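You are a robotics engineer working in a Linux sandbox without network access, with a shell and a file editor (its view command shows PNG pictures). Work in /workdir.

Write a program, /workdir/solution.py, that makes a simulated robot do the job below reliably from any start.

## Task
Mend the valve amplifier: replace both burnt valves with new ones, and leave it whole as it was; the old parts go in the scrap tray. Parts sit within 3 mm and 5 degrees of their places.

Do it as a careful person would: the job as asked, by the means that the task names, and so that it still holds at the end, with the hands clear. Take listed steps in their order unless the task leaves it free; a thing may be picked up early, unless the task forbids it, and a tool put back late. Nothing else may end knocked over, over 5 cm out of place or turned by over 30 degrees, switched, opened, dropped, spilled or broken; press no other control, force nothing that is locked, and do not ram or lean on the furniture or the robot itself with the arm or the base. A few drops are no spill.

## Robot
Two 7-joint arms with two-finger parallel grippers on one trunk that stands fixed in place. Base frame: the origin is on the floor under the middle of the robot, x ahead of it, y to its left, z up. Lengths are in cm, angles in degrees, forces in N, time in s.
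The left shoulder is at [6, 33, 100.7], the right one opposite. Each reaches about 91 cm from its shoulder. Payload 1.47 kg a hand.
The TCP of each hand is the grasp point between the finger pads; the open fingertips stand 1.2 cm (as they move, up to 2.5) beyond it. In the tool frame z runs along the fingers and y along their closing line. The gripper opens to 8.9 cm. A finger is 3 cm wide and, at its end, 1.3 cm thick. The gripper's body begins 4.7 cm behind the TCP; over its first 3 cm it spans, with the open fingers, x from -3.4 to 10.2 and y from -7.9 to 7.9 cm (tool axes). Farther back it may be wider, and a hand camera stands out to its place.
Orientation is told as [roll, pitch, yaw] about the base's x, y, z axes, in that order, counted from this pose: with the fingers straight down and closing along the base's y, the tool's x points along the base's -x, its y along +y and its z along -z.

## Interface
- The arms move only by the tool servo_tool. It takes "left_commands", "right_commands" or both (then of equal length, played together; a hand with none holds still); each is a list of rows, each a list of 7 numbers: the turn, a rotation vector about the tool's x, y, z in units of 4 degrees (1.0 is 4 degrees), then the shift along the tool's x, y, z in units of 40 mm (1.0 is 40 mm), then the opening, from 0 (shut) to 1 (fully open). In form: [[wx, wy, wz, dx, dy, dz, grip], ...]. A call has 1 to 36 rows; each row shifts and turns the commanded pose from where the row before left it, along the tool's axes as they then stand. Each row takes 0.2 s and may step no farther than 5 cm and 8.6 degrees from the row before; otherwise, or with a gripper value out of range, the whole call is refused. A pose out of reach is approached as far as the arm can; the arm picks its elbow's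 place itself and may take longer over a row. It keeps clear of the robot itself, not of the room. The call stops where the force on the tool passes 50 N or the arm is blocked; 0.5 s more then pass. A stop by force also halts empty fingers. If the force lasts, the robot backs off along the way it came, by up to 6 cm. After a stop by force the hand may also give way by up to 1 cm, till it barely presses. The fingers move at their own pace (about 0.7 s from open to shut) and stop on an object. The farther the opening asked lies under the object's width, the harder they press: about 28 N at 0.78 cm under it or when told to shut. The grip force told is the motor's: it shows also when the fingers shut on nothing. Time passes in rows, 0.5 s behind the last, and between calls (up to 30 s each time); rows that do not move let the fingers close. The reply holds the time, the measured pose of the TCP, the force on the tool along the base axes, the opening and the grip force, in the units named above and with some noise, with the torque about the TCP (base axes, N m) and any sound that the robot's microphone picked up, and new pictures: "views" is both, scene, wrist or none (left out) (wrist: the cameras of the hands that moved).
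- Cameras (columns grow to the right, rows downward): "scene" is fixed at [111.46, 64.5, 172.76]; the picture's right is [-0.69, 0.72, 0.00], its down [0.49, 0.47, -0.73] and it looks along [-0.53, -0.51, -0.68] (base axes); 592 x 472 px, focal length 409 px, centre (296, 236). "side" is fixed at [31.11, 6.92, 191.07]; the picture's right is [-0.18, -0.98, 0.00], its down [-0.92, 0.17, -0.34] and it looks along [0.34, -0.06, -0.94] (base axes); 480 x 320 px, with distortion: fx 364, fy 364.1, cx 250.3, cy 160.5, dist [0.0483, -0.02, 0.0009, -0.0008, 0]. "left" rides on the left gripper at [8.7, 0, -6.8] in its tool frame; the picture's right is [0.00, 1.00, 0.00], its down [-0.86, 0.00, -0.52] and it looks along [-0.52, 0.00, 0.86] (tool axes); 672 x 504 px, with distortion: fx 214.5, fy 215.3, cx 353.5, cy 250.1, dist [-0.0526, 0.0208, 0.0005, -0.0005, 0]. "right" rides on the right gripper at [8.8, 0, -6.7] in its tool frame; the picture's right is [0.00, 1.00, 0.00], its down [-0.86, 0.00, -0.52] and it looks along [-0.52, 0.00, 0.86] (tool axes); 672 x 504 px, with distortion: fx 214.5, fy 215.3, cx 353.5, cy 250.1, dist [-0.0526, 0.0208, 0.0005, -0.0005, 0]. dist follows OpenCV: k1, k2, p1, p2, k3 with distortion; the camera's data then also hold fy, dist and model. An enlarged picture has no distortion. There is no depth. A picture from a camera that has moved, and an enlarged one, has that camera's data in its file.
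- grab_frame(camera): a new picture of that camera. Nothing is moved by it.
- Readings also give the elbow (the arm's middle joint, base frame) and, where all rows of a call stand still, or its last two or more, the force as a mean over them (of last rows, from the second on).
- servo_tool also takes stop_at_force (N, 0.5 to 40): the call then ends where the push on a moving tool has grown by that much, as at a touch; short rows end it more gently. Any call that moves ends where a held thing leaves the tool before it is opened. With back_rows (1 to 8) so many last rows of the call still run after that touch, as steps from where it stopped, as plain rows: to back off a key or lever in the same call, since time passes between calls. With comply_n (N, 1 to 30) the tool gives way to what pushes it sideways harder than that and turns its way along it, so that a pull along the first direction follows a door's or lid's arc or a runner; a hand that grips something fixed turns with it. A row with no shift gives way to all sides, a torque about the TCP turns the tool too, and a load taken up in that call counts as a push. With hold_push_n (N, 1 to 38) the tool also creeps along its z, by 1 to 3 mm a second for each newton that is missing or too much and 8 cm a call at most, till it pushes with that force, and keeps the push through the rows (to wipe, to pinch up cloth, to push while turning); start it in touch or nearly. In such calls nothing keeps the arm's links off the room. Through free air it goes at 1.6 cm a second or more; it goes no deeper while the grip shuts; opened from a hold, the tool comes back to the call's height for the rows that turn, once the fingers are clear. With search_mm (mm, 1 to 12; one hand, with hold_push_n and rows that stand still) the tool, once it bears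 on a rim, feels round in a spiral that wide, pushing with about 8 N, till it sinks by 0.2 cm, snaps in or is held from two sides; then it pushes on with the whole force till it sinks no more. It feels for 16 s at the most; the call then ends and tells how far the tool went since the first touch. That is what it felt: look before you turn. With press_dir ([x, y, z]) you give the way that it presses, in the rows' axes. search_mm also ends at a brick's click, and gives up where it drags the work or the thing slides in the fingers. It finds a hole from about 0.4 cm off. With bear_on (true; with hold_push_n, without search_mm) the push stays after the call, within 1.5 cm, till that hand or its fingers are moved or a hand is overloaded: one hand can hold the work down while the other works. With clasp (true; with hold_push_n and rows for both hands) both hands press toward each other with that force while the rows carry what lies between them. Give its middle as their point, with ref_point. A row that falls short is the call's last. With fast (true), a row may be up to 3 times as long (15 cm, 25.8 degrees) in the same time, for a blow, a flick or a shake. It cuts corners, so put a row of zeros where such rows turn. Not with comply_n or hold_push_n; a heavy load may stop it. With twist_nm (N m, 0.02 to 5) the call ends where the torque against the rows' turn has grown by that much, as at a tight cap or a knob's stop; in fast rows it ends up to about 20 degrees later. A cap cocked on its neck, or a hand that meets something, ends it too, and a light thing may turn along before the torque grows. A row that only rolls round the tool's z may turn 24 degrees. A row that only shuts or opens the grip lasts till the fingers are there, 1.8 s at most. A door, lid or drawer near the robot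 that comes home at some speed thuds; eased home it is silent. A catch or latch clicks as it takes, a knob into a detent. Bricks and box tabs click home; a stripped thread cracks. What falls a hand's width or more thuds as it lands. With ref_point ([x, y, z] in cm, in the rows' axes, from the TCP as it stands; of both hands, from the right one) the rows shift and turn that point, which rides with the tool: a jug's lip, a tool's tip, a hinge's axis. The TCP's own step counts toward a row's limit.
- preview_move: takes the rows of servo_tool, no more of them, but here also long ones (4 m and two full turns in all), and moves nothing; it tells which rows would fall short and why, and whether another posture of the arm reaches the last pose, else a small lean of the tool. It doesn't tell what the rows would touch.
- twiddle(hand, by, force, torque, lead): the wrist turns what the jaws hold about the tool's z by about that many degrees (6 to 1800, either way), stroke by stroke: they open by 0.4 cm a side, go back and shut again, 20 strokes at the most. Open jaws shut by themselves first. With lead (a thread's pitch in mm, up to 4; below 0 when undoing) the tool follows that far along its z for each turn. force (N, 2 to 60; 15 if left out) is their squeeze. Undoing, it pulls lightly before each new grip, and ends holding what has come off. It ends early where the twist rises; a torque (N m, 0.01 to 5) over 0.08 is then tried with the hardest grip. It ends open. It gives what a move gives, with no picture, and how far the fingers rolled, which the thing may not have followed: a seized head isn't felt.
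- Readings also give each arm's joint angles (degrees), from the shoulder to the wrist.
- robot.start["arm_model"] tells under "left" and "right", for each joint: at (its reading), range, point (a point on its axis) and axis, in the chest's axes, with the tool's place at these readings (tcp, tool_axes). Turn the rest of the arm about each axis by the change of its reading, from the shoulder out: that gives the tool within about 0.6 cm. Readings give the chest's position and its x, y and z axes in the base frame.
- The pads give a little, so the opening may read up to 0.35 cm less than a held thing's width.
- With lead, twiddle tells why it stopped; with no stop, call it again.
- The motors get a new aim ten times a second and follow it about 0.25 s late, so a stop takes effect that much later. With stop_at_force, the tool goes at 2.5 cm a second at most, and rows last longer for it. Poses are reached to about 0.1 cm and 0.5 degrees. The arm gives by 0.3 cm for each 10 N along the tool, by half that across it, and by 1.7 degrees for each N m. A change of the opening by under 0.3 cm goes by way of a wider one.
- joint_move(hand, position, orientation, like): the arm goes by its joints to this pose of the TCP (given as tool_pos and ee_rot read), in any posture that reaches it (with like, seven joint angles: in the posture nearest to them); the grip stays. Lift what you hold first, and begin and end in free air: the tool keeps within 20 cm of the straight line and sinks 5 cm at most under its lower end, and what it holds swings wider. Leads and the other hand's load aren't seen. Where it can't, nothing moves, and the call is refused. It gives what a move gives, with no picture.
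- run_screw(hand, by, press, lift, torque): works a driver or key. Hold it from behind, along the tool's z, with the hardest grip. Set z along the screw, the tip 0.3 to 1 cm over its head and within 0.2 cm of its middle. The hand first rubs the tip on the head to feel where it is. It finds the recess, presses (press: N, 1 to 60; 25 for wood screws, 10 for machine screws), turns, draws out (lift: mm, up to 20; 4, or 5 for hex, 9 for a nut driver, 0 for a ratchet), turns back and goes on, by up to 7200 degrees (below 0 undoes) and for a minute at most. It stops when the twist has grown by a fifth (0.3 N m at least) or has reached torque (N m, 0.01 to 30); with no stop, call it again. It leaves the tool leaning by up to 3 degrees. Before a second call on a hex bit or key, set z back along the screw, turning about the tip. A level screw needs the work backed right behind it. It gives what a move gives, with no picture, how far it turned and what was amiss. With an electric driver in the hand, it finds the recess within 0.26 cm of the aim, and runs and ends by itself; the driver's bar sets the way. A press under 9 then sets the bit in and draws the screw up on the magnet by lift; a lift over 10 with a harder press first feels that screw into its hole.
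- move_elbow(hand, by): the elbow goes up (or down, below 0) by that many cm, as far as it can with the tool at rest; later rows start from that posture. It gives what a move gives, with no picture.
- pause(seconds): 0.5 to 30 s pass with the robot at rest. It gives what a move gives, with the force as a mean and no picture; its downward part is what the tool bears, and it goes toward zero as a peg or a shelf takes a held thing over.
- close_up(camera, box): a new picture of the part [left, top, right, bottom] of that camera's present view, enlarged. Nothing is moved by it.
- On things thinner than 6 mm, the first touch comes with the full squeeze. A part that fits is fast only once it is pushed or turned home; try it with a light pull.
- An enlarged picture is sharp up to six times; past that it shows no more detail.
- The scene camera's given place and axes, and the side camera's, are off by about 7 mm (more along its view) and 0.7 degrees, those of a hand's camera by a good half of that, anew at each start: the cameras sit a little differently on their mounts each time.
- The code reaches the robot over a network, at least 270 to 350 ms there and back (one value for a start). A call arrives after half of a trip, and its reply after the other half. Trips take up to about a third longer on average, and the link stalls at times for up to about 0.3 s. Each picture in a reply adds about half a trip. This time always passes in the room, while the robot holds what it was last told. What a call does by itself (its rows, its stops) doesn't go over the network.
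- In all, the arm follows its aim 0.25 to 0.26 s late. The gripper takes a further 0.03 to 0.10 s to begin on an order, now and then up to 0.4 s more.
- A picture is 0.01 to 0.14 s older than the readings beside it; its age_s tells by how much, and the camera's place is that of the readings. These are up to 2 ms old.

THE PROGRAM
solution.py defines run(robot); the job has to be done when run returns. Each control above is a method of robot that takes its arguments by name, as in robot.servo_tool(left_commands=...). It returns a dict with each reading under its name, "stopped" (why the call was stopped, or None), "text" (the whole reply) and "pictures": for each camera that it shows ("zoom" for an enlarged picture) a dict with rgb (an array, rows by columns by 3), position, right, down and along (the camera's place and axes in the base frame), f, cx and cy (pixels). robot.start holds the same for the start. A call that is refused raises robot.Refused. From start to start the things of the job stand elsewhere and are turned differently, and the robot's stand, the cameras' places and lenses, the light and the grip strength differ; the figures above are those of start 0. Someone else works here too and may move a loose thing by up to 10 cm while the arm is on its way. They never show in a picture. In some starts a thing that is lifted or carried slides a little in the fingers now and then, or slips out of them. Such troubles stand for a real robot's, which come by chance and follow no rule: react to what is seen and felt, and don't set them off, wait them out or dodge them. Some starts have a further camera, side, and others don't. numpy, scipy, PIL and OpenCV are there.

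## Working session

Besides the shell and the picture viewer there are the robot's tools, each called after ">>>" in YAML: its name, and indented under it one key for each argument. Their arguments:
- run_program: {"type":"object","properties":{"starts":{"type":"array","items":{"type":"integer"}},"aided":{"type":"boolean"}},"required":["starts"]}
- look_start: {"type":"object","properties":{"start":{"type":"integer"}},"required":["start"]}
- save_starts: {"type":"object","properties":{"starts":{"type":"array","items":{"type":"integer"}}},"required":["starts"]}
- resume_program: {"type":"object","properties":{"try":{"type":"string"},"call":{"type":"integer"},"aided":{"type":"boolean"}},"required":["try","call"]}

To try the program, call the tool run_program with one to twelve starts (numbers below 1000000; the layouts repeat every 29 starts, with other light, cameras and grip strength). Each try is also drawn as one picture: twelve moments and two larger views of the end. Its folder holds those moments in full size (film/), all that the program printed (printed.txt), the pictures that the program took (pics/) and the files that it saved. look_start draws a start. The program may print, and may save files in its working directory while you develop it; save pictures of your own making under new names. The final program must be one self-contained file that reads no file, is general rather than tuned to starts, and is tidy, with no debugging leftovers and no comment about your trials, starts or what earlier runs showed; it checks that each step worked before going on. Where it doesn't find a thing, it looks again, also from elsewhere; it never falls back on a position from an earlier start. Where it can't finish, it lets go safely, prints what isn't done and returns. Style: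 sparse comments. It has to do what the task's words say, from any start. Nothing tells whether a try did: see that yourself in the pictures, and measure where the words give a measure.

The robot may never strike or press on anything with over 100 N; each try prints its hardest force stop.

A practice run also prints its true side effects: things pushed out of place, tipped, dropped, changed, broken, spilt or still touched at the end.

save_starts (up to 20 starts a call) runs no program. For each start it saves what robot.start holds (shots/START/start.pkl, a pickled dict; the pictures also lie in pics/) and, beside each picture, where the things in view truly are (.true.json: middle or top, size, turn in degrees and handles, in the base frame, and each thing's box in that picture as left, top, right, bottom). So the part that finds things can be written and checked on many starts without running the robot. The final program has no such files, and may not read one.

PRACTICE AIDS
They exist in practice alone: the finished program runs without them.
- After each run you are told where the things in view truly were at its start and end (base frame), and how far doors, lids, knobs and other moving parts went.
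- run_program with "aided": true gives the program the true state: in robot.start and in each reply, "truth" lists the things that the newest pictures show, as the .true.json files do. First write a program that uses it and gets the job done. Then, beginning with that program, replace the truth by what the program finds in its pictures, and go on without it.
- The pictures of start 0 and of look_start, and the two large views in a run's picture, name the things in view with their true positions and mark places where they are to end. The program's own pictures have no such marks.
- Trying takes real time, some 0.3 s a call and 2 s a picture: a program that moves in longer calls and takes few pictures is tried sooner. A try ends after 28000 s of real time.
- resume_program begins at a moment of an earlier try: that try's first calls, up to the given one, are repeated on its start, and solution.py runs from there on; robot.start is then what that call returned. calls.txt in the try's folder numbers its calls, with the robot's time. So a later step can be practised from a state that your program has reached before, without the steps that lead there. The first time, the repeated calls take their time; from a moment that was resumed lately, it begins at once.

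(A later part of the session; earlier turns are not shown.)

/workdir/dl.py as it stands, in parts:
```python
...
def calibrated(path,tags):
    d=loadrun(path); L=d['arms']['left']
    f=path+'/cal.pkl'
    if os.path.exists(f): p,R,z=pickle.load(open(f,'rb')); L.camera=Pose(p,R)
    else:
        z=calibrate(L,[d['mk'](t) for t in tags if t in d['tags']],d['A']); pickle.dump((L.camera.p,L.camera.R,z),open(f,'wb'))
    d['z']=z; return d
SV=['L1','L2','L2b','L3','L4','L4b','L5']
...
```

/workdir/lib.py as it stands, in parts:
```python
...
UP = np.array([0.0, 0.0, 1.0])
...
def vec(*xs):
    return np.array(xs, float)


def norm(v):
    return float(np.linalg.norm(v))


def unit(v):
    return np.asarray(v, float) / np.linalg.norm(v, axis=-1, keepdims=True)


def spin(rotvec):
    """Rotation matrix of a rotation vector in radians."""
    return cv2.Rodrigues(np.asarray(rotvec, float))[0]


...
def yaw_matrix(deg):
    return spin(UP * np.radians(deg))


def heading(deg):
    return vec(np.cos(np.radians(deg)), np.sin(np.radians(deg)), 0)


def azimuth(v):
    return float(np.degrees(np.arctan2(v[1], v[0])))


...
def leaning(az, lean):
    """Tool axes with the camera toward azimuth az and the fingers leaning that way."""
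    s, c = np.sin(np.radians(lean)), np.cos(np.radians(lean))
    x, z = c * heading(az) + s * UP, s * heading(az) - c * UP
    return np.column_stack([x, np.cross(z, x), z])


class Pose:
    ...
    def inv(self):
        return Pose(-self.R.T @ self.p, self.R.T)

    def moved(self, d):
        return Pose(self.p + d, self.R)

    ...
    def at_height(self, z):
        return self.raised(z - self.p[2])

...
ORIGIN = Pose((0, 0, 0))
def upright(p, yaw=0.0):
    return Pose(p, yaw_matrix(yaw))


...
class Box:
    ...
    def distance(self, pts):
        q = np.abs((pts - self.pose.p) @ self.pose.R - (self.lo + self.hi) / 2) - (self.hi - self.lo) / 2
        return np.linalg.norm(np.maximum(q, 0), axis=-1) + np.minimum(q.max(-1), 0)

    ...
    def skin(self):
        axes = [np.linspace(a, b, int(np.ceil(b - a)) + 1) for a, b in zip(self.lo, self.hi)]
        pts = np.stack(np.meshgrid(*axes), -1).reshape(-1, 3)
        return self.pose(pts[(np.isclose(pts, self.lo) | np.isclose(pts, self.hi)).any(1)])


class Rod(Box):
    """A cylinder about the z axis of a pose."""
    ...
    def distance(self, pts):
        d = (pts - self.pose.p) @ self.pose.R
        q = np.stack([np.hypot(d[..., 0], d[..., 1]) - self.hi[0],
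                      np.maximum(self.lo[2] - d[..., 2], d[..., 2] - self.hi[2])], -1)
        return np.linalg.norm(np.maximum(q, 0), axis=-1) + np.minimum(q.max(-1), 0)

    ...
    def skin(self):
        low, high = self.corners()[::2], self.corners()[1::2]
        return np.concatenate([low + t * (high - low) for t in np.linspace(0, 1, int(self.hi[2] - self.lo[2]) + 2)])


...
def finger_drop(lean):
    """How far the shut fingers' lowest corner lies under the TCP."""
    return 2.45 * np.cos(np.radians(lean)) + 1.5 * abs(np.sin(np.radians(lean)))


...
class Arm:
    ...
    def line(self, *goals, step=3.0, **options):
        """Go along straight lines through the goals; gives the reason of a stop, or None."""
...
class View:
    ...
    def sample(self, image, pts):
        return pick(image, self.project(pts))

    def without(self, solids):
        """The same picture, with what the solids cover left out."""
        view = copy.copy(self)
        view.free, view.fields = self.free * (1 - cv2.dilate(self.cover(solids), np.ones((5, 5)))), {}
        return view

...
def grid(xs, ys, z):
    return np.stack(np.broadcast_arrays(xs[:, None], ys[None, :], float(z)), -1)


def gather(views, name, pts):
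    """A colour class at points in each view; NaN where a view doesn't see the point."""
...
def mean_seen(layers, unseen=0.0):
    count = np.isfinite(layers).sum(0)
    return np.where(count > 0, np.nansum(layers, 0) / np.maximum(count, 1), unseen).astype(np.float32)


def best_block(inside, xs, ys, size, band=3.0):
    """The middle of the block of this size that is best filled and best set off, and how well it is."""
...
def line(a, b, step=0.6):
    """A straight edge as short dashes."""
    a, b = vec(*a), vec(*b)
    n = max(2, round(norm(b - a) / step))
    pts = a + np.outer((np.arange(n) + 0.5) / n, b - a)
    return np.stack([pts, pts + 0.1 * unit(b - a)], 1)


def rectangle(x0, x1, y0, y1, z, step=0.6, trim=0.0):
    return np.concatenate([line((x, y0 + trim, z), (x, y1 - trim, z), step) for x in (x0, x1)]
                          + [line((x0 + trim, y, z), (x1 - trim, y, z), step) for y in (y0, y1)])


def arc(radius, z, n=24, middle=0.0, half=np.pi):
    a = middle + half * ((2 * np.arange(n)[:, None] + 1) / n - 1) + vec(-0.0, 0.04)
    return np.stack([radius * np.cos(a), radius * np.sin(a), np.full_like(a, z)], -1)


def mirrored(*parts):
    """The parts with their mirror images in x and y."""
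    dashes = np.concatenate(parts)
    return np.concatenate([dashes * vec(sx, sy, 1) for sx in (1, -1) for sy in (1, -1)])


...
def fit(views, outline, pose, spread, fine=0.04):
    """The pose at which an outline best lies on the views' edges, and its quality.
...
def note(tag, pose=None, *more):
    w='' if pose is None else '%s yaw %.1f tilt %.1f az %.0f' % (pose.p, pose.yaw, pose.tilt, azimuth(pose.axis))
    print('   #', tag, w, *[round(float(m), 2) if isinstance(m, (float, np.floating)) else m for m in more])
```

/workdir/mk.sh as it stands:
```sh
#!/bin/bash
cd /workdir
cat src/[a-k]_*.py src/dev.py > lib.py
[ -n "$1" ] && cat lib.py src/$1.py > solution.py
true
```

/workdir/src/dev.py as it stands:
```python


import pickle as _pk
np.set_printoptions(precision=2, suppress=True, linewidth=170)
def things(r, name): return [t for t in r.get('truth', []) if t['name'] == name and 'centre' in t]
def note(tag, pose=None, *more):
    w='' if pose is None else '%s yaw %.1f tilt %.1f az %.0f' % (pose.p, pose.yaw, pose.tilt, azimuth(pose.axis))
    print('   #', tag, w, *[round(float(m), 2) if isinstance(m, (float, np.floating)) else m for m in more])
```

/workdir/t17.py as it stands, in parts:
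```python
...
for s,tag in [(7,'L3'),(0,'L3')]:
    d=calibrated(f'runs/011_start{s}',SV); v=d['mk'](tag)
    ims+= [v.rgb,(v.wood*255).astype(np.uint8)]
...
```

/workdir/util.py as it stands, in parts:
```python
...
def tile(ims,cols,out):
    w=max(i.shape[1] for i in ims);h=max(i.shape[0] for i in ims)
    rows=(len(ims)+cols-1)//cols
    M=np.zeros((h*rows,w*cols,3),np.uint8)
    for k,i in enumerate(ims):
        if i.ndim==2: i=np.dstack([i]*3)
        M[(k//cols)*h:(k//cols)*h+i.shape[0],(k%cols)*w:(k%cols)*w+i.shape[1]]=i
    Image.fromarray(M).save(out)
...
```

View /workdir/v/m1.png

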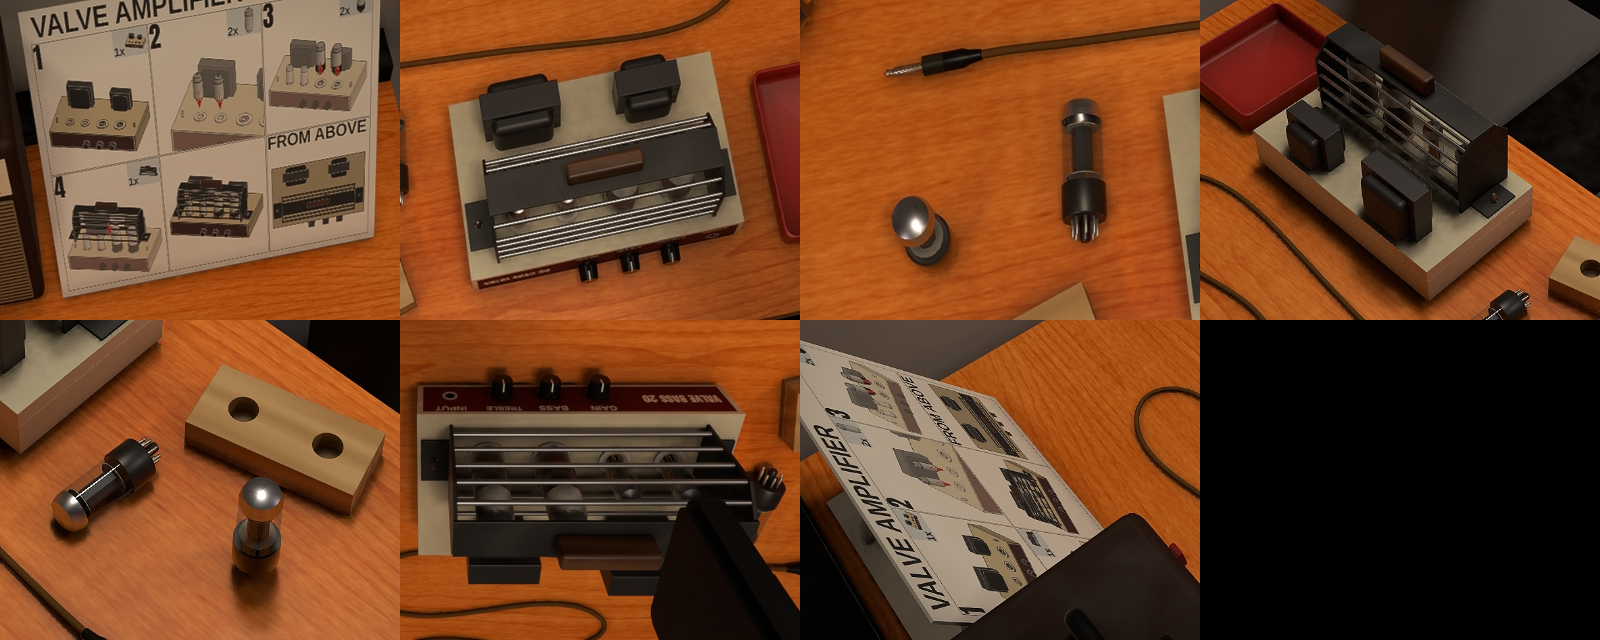

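```bash
cd /workdir && cat > src/f_shapes.py <<'E'


# ---------------------------------------------------------------- the things, in their own axes

CHASSIS_TOP = 5.5
ROW = -3.2
SOCKETS = (-7.5, -2.0)
SMALL_VALVES = (3.4, 8.1)
SEATED = 8.9
SOCKET_DEPTH = 1.4
TRANSFORMERS = [(2.7, 10.3, 11.5), (-9.05, -2.9, 10.4)]
ROOF, HANDLE_TOP = 9.22, 11.45
TRAY_FLOOR = 0.4


class Part:
    """A thing on the bench: outline holds the edges that pictures show, shape the room that it takes."""

    good_fit = 0.3

    def __init__(self, name, pose, on_amp=False):
        self.name, self.pose, self.on_amp = name, pose, on_amp
        self.skin = np.concatenate([s.skin() for s in self.shape(ORIGIN)])
        self.in_hand = self.lost = False

    @property
    def solids(self):
        return self.shape(self.pose)

    @property
    def corners(self):
        return np.concatenate([s.corners() for s in self.solids])


class Amp(Part):
    outline = np.concatenate([rectangle(-7.5, 7.5, -13.5, 13.5, CHASSIS_TOP)]
                             + [rectangle(3.62, 5.78, *t) for t in TRANSFORMERS])
    slack = (1.2, 1.2, 0, 0, 0, 5)

    @staticmethod
    def shape(pose):
        return ([Box(pose, (-7.5, -13.5, 0), (7.5, 13.5, CHASSIS_TOP + 0.2)), Box(pose, (-9.3, -7.3, 1.5), (-7.5, 3.2, 3.7))]
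                + [Box(pose, (2.2, y0, CHASSIS_TOP), (6.8, y1, top)) for y0, y1, top in TRANSFORMERS]
                + [Rod(pose * Pose((ROW, y, 0)), 1.05, CHASSIS_TOP, 10.9) for y in SMALL_VALVES]
                + [Rod(pose * Pose((ROW, y, 0)), 0.3, CHASSIS_TOP, CHASSIS_TOP + 1.5) for y in (-12.1, 12.1)])


class Tray(Part):
    outline = rectangle(-7.5, 7.5, -6.75, 6.75, 2.9, trim=1.2)
    good_fit = 0.25

    @staticmethod
    def shape(pose):
        return ([Box(pose, (x - 0.3, -6.75, 0), (x + 0.3, 6.75, 3)) for x in (-7.2, 7.2)]
                + [Box(pose, (-7.5, y - 0.3, 0), (7.5, y + 0.3, 3)) for y in (-6.45, 6.45)])

    def holds(self, p):
        return bool(np.all(np.abs(self.pose.inv()(p)) < (6.5, 5.8, 5.5)))


class Cage(Part):
    outline = np.concatenate([rectangle(-0.52, 0.52, -3.4, 3.4, HANDLE_TOP, 0.5, 0.2), mirrored(
        line((1.6, 0, ROOF), (1.6, 10.8, ROOF)), line((0, 10.8, ROOF), (1.6, 10.8, ROOF), 0.2),
        line((1.6, 10.78, ROOF), (3.3, 10.78, 7.3), 0.3))])
    width, opening = 1.4, 4.6
    slack, play = (1.5, 1.5, 0, 0, 0, 8), (0.3, 1, 0.8, 10, 3, 2)

    @staticmethod
    def shape(pose):
        return [Box(pose, (-3.4, -10.8, 0), (3.4, 10.8, 7.3)), Box(pose, (-2.5, -10.8, 7.3), (2.5, 10.8, 8.3)),
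                Box(pose, (-1.6, -10.8, 8.3), (1.6, 10.8, ROOF)), Box(pose, (-0.75, -3.6, ROOF), (0.75, 3.6, HANDLE_TOP)),
                Box(pose, (-2, -13.2, 0), (2, 13.2, 0.3))]

    def grasps(self, floor):
        """Tool poses that hold the handle, each with a cost."""
        return [(abs(lean - 15) / 40 + (az > 0), self.pose * Pose((ROOF + 0.45 + finger_drop(lean)) * UP, leaning(az, lean)))
                for az in (-90, 90) for lean in (15, 25, 35, 0)]

    def between(self, tool):
        """Its pose in the tool's axes, once the fingers have shut on it."""
        held = tool.inv() * self.pose
        return held.moved(vec(0, -held(HANDLE_TOP * UP)[1], 0))


class Valve(Part):
    """A power valve; its middle is the origin and its top is up."""

    width, opening = 2.83, 4.8
    play = (0.8, 0.15, 1.2, 1.5, 12, 0)

    @staticmethod
    def outline(eye):
        toward, far = np.arctan2(eye[1], eye[0]), np.hypot(eye[0], eye[1])

        def ring(radius, z, n):
            return arc(radius, z, n, toward, np.clip(np.arccos(min(radius / far, 1)), 1.0, 1.4))

        def flanks(r0, z0, r1, z1, n):
            ways = [heading(np.degrees(toward + k * np.arccos(min(r0 / far, 1)))) for k in (1, -1)]
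            return [line(r0 * w + z0 * UP, r1 * w + z1 * UP, (z1 - z0) / n) for w in ways]

        parts = [ring(1.45, 3.05, 10), ring(1.61, -1.05, 14), ring(1.61, -3.1, 10)]
        parts.append(arc(1.245, 4.1, 28) if eye[2] > 4.1 + 0.3 * far else ring(1.245, 4.1, 10))
        if abs(eye[2]) > 1.8 * far:
            return np.concatenate(parts + [ring(1.45, -1.05, 10)])
        return np.concatenate(parts + flanks(1.61, -3.1, 1.61, -1.05, 7) + flanks(0.72, -0.2, 0.72, 1.6, 5)
                              + flanks(1.45, 2.4, 1.3, 3.9, 4))

    @staticmethod
    def shape(pose):
        return [Rod(pose, 1.6, -3.1, 4.5), Rod(pose, 1.0, -4.5, -3.1)]

    @staticmethod
    def lying(p, az):
        """The pose of a valve on its side with its top toward az."""
        return Pose(p, yaw_matrix(az) @ spin((0, np.radians(92), 0)))

    @staticmethod
    def standing(p):
        return [upright(p, yaw) for yaw in range(0, 360, 15)]

    @property
    def stands(self):
        return self.pose.tilt < 45

    @property
    def slack(self):
        return (1.5, 1.5, 0, 0, 0, 0) if self.stands else (0.1, 1.5, 1.5, 15, 0, 0)

    def grasps(self, floor):
        """Tool poses that hold the glass, each with a cost."""
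        if self.stands:
            return [(abs(lean - 12) / 60, self.pose * Pose(2.7 * UP, leaning(az - self.pose.yaw, lean)))
                    for az in range(0, 360, 15) for lean in (12, 0, 25, 35)]
        top, grasps = azimuth(self.pose.axis), []
        for cost, az, lean in [(0, top, -27), (0.3, top, -15), (0.6, top, 0), (0.9, top, 15),
                               (0.2, top + 180, 52), (0.5, top + 180, 40), (1.0, top + 180, 25)]:
            tcp = self.pose(1.2 * UP) - np.sin(np.radians(lean)) * heading(az)
            grasps.append((cost, Pose(tcp, leaning(az, lean)).at_height(floor + 0.3 + finger_drop(lean))))
        return grasps

    def between(self, tool):
        """Its pose in the tool's axes, once the fingers have shut on it."""
        held = tool.inv() * self.pose
        y, z = vec(0, 1, 0), unit(held.axis * (1, 0, 1))
        return Pose(held.p * (1, 0, 1), np.column_stack([np.cross(y, z), y, z]))
E
cat > src/g_bench.py <<'E'


# ---------------------------------------------------------------- the bench

def best_views(views, point, count=4):
    """The views that show a point from nearest."""
    def cost(view):
        ray = point - view.pose.p
        return norm(ray) + 100 * (view.sample(view.free, point) == 0 or ray @ view.pose.axis < 5)
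    return sorted(views, key=cost)[:count]


class Bench:
    """What is known of the desk and the things on it."""

    CELL = 0.5
    XS, YS = np.arange(15, 100, CELL), np.arange(-60, 95, CELL)
    TRUNK = Box(ORIGIN, (-20, -45, 0), (12, 45, 102))

    def __init__(self):
        self.desk = 75.0
        self.amp = self.tray = self.cage = None
        self.burnt, self.new = [], []
        self.bare = np.zeros((len(self.XS), len(self.YS)), bool)
        self.clutter = np.zeros(self.bare.shape, np.float32)

    def parts(self, *skip):
        """The things whose places on the bench are known."""
        return [p for p in [self.amp, self.tray, self.cage] + self.burnt + self.new
                if p and p not in skip and not p.in_hand]

    def solids(self, *skip):
        return [s for part in self.parts(*skip) for s in part.solids]

    def level(self, height):
        return grid(self.XS, self.YS, self.desk + height)

    def lookup(self, layer, pts):
        index = np.round((pts[..., :2] - (self.XS[0], self.YS[0])) / self.CELL).astype(int)
        return layer[np.clip(index[..., 0], 0, len(self.XS) - 1), np.clip(index[..., 1], 0, len(self.YS) - 1)]

    def gap(self, pts, solids, most=2.5):
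        """The least distance from the points to the solids, the desk and its clutter."""
        gap = min(most, (pts[:, 2] - self.desk - self.lookup(self.clutter, pts)).min())
        lo, hi = pts.min(0) - most, pts.max(0) + most
        for solid in solids + [self.TRUNK]:
            if np.all(solid.middle + solid.reach > lo) and np.all(solid.middle - solid.reach < hi):
                gap = min(gap, solid.distance(pts).min())
        return gap

    @property
    def ceiling(self):
        """The height of the tallest thing that the hands pass over."""
        return max([self.desk + (13.5 if self.cage else 17)] + [p.corners[:, 2].max() for p in self.parts()])

    def socket(self, y):
        return self.amp.pose((ROW, y, SEATED))

    def floor_at(self, pts):
        """The height of what a thing would rest on."""
        on_amp, on_tray = (np.all(np.abs(part.pose.inv()(pts)[..., :2]) < half, -1)
                           for part, half in ((self.amp, (7.5, 13.5)), (self.tray, (7.2, 6.4))))
        return self.desk + CHASSIS_TOP * on_amp + TRAY_FLOOR * on_tray

    def move(self, part, pose):
        """Note a new pose of a part, and of what it carries."""
        change = pose * part.pose.inv()
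        for other in self.parts(part):
            if other.on_amp if part is self.amp else part is self.tray and part.holds(other.pose.p):
                other.pose = change * other.pose
        part.pose, part.lost = pose, False

    def spot_amp(self, views):
        """Where the amplifier roughly is, or None."""
        bare = np.nan_to_num(np.fmax.reduce(gather(views, "wood", self.level(4))))
        red = mean_seen(gather(views, "red", self.level(2)))
        middle, score = best_block(1 - np.maximum(bare, np.minimum(2 * red, 1)), self.XS, self.YS, (15, 27))
        return middle + self.desk * UP if score > 0.5 else None

    def find_amp(self, views, middle, with_cage):
        """The amplifier's pose near a rough place, or None."""
        outline = np.concatenate([Amp.outline] + [Cage.outline + (ROW, 0, CHASSIS_TOP)] * with_cage)
        pose, score = fit(best_views(views, middle), outline, upright((*middle[:2], self.desk)), (5, 5, 0, 0, 0, 30), 0.06)
        note("find amp", pose, score)
        return pose if score > Amp.good_fit else None

    def find_tray(self, views):
        """The tray's pose, or None."""
        middle, score = best_block(mean_seen(gather(views, "red", self.level(2))), self.XS, self.YS, (15, 13.5))
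        if score < 0.3:
            return None
        rough = upright(middle + self.desk * UP, self.tray.pose.yaw if self.tray else 0)
        pose, score = fit(best_views(views, middle), Tray.outline, rough, (3, 3, 0, 0, 0, 40), 0.08)
        note("find tray", pose, score)
        return pose if score > Tray.good_fit else None

    def find_cage(self, views):
        """The cage's pose near where it last was, or None."""
        last = upright(self.cage.pose.p, self.cage.pose.yaw)
        views, found = best_views(views, last.p), []
        if norm((last.p - self.amp.pose.p)[:2]) < 16:
            found.append(fit(views, Cage.outline, last.at_height(self.desk + CHASSIS_TOP + 1), (3, 3, 1.5, 8, 8, 15), 0.06))
        found.append(fit(views, Cage.outline, last.at_height(self.desk), (12, 12, 0, 0, 0, 50), 0.06))
        pose, score = max(found, key=lambda f: f[1])
        pose, score = fit(views, Cage.outline, pose, (0.8, 0.8, 0.8, 5, 8, 3))
        note("find cage", pose, score)
        return pose if score > Cage.good_fit else None

    def find_valves(self, views, middle, radius, *skip):
        """Yield the poses of valves near a place that are none of the known parts, the likelier first."""
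        pts = self.level(0)
        pts[..., 2] = self.floor_at(pts) + 2
        blobs = cv2.GaussianBlur(mean_seen(gather(views, "odd", pts)), (0, 0), 1.2)
        on_desk = ndimage.uniform_filter(self.bare.astype(float), 17) > 0.3
        wanted = on_desk & (np.linalg.norm((pts - middle)[..., :2], axis=-1) < radius)
        peaks = wanted & (blobs > 0.45) & (blobs == ndimage.maximum_filter(blobs, 9))
        taken = self.solids(*skip)
        for p in pts[peaks][np.argsort(-blobs[peaks])][:30]:
            if min(s.distance(p) for s in taken) < 0.9:
                continue
            near = best_views(views, p)
            sunk = 0.6 if p[2] > self.desk + CHASSIS_TOP else 0.0
            pose, score = fit(near, Valve.outline, Pose(p + (2.5 - sunk) * UP), (1.6, 1.6, sunk + 0.1, 0, 0, 0), 0.07)
            if score < 0.33:
                sides = [Valve.lying(p - 0.45 * UP + 0.5 * heading(az), az) for az in (0, 90, 180, 270)]
                pose, score = max([(pose, score)] + [fit(near, Valve.outline, side, (0.2, 1.5, 3.5, 50, 0, 0), 0.07)
                                                     for side in sides], key=lambda f: f[1])
            note("candidate", pose, score)
            if score > Valve.good_fit and min(s.distance(pose.p) for s in taken) > 0.5:
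                taken += Valve.shape(pose)
                yield pose

    def map_desk(self, views):
        """Note where the desk is bare, and how tall the other things on it are."""
        views = [view.without(self.solids()) for view in views]
        ground = gather(views, "wood", self.level(0.1))
        seen = np.isfinite(ground).any(0)
        known = np.min([s.distance(self.level(1.5)) for s in self.solids()], 0)
        known[self.floor_at(self.level(0)) > self.desk] = 0
        self.bare[seen] = mean_seen(ground)[seen] > 0.55
        self.bare |= known < 0.8
        regions, _ = ndimage.label(ndimage.binary_opening(ndimage.binary_closing(self.bare), iterations=3))
        main = regions == np.bincount(regions[regions > 0]).argmax()
        desk = np.zeros(seen.shape, np.uint8)
        cv2.fillConvexPoly(desk, cv2.convexHull(cv2.findNonZero(main.astype(np.uint8))), 1)
        self.bare &= desk > 0
        filled = ~self.bare & seen & ndimage.binary_erosion(desk, iterations=3)
        height = np.zeros(seen.shape, np.float32)
        for z, top in ((0.4, 0.8), (1.5, 3), (4, 6.5), (7.5, 12)):
            layers = gather(views, "wood", self.level(z))
            filled &= (np.nansum(layers, 0) < 0.3 * np.isfinite(layers).sum(0)) & ((known > 4) | (top <= 3))
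            filled = ndimage.binary_opening(filled, np.ones((3, 3) if top > 1 else (1, 1)))
            height[filled] = top
        self.clutter[seen] = ndimage.maximum_filter(height, 3)[seen]

    def free_spots(self, part, pose, near):
        """Places on the bare desk for a part turned as in pose, the better first."""
        ground = self.level(1.5)
        room = np.minimum(ndimage.distance_transform_edt(ndimage.median_filter(self.bare, 2)) * self.CELL,
                          np.min([s.distance(ground) for s in self.solids(part)], 0))
        room[self.floor_at(ground) > self.desk] = 0
        glass = np.min([np.full(room.shape, 12.0)] + [v.solids[0].distance(ground) for v in self.new if v is not part], 0)
        spots = grid(self.XS[::4], self.YS[::4], self.desk).reshape(-1, 3)
        footprint = spots[:, None] + (part.skin @ pose.R.T)[::3]
        room, glass = self.lookup(room, footprint).min(1), self.lookup(glass, footprint).min(1)
        score = np.minimum(room, 7) + 0.3 * glass - 0.05 * np.linalg.norm((spots - near)[:, :2], axis=1)
        return [spots[k] for k in np.argsort(-score)[:40] if room[k] > 1.2]
E
cat > t16.py <<'E'
from dl import *
import lib
lib.note=lambda *a: None
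ims=[]
for s in [0,1,7,23]:
    d=calibrated(f'runs/011_start{s}',SV); A=d['A']
    vs=[d['mk'](t) for t in ['L1','L2','L2b','L3','L4b','L5']]; r0=d['mk']('R0')
    b=Bench(); b.desk=d['z']; t=time.time()
    m=b.spot_amp(vs); P=b.find_amp(vs,m,True); b.amp=Amp('amp',P); t1=time.time()-t
    T=b.find_tray(vs+[r0]); b.tray=Tray('tray',T); b.cage=Cage('cage',P*Pose((ROW,0,CHASSIS_TOP)))
    b.map_desk(vs+[r0]); t2=time.time()-t
    for p in itertools.islice(b.find_valves(vs,A,70),2):
        b.new.append(Valve('new',p)); print('  ',p.p,round(p.tilt))
    t3=time.time()-t
    b.map_desk(vs+[r0]); sp=b.free_spots(b.cage,ORIGIN,A)
    print(s,P.p-A,T.p-A,round(T.yaw,1),'spot',sp[0]-A,len(sp),np.round([t1,t2,t3,time.time()-t],1))
    im=np.dstack([b.clutter*20,b.bare*120,b.clutter*0]).astype(np.uint8)
    for part in b.parts():
        i=np.round((part.pose(part.skin)[:,:2]-(b.XS[0],b.YS[0]))/.5).astype(int); im[i[:,0],i[:,1],2]=255
    i=np.round(((b.cage.skin+sp[0])[:,:2]-(b.XS[0],b.YS[0]))/.5).astype(int); im[i[:,0],i[:,1]]=255
    ims.append(im[::-1,::-1].repeat(2,0).repeat(2,1))
util.tile(ims,2,'v/m1.png')
E
./mk.sh && python3 t16.py
```

```text
   [65.06 18.01 76.43] 92
   [62.19 29.17 79.5 ] 0
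0 [-0.02 -0.01 -0.01] [ -1.79 -24.59  -0.01] 0.5 spot [-0.8  58.   -0.01] 40 [ 5.6  7.  16.1 17. ]
   [60.12 11.01 79.57] 0
   [47.09 15.22 79.6 ] 0
1 [-0.01  0.03  0.08] [ -1.78 -24.42   0.08] 0.1 spot [ 5.2  50.    0.08] 40 [ 5.2  6.3 18.2 19.2]
   [40.47 35.54 79.54] 0
   [43.8  18.08 79.57] 0
7 [-0.04  0.    0.05] [ -1.72 -24.59   0.05] -0.0 spot [ 4.2  58.    0.05] 39 [ 5.7  7.2 17.1 18. ]
   [34.79 31.04 79.63] 0
   [28.51 -8.3  79.63] 0
23 [-0.1   0.01  0.11] [ -2.   -24.19   0.11] -0.2 spot [ 5.2  63.    0.11] 40 [ 5.8  7.2 40.5 41.7]
```

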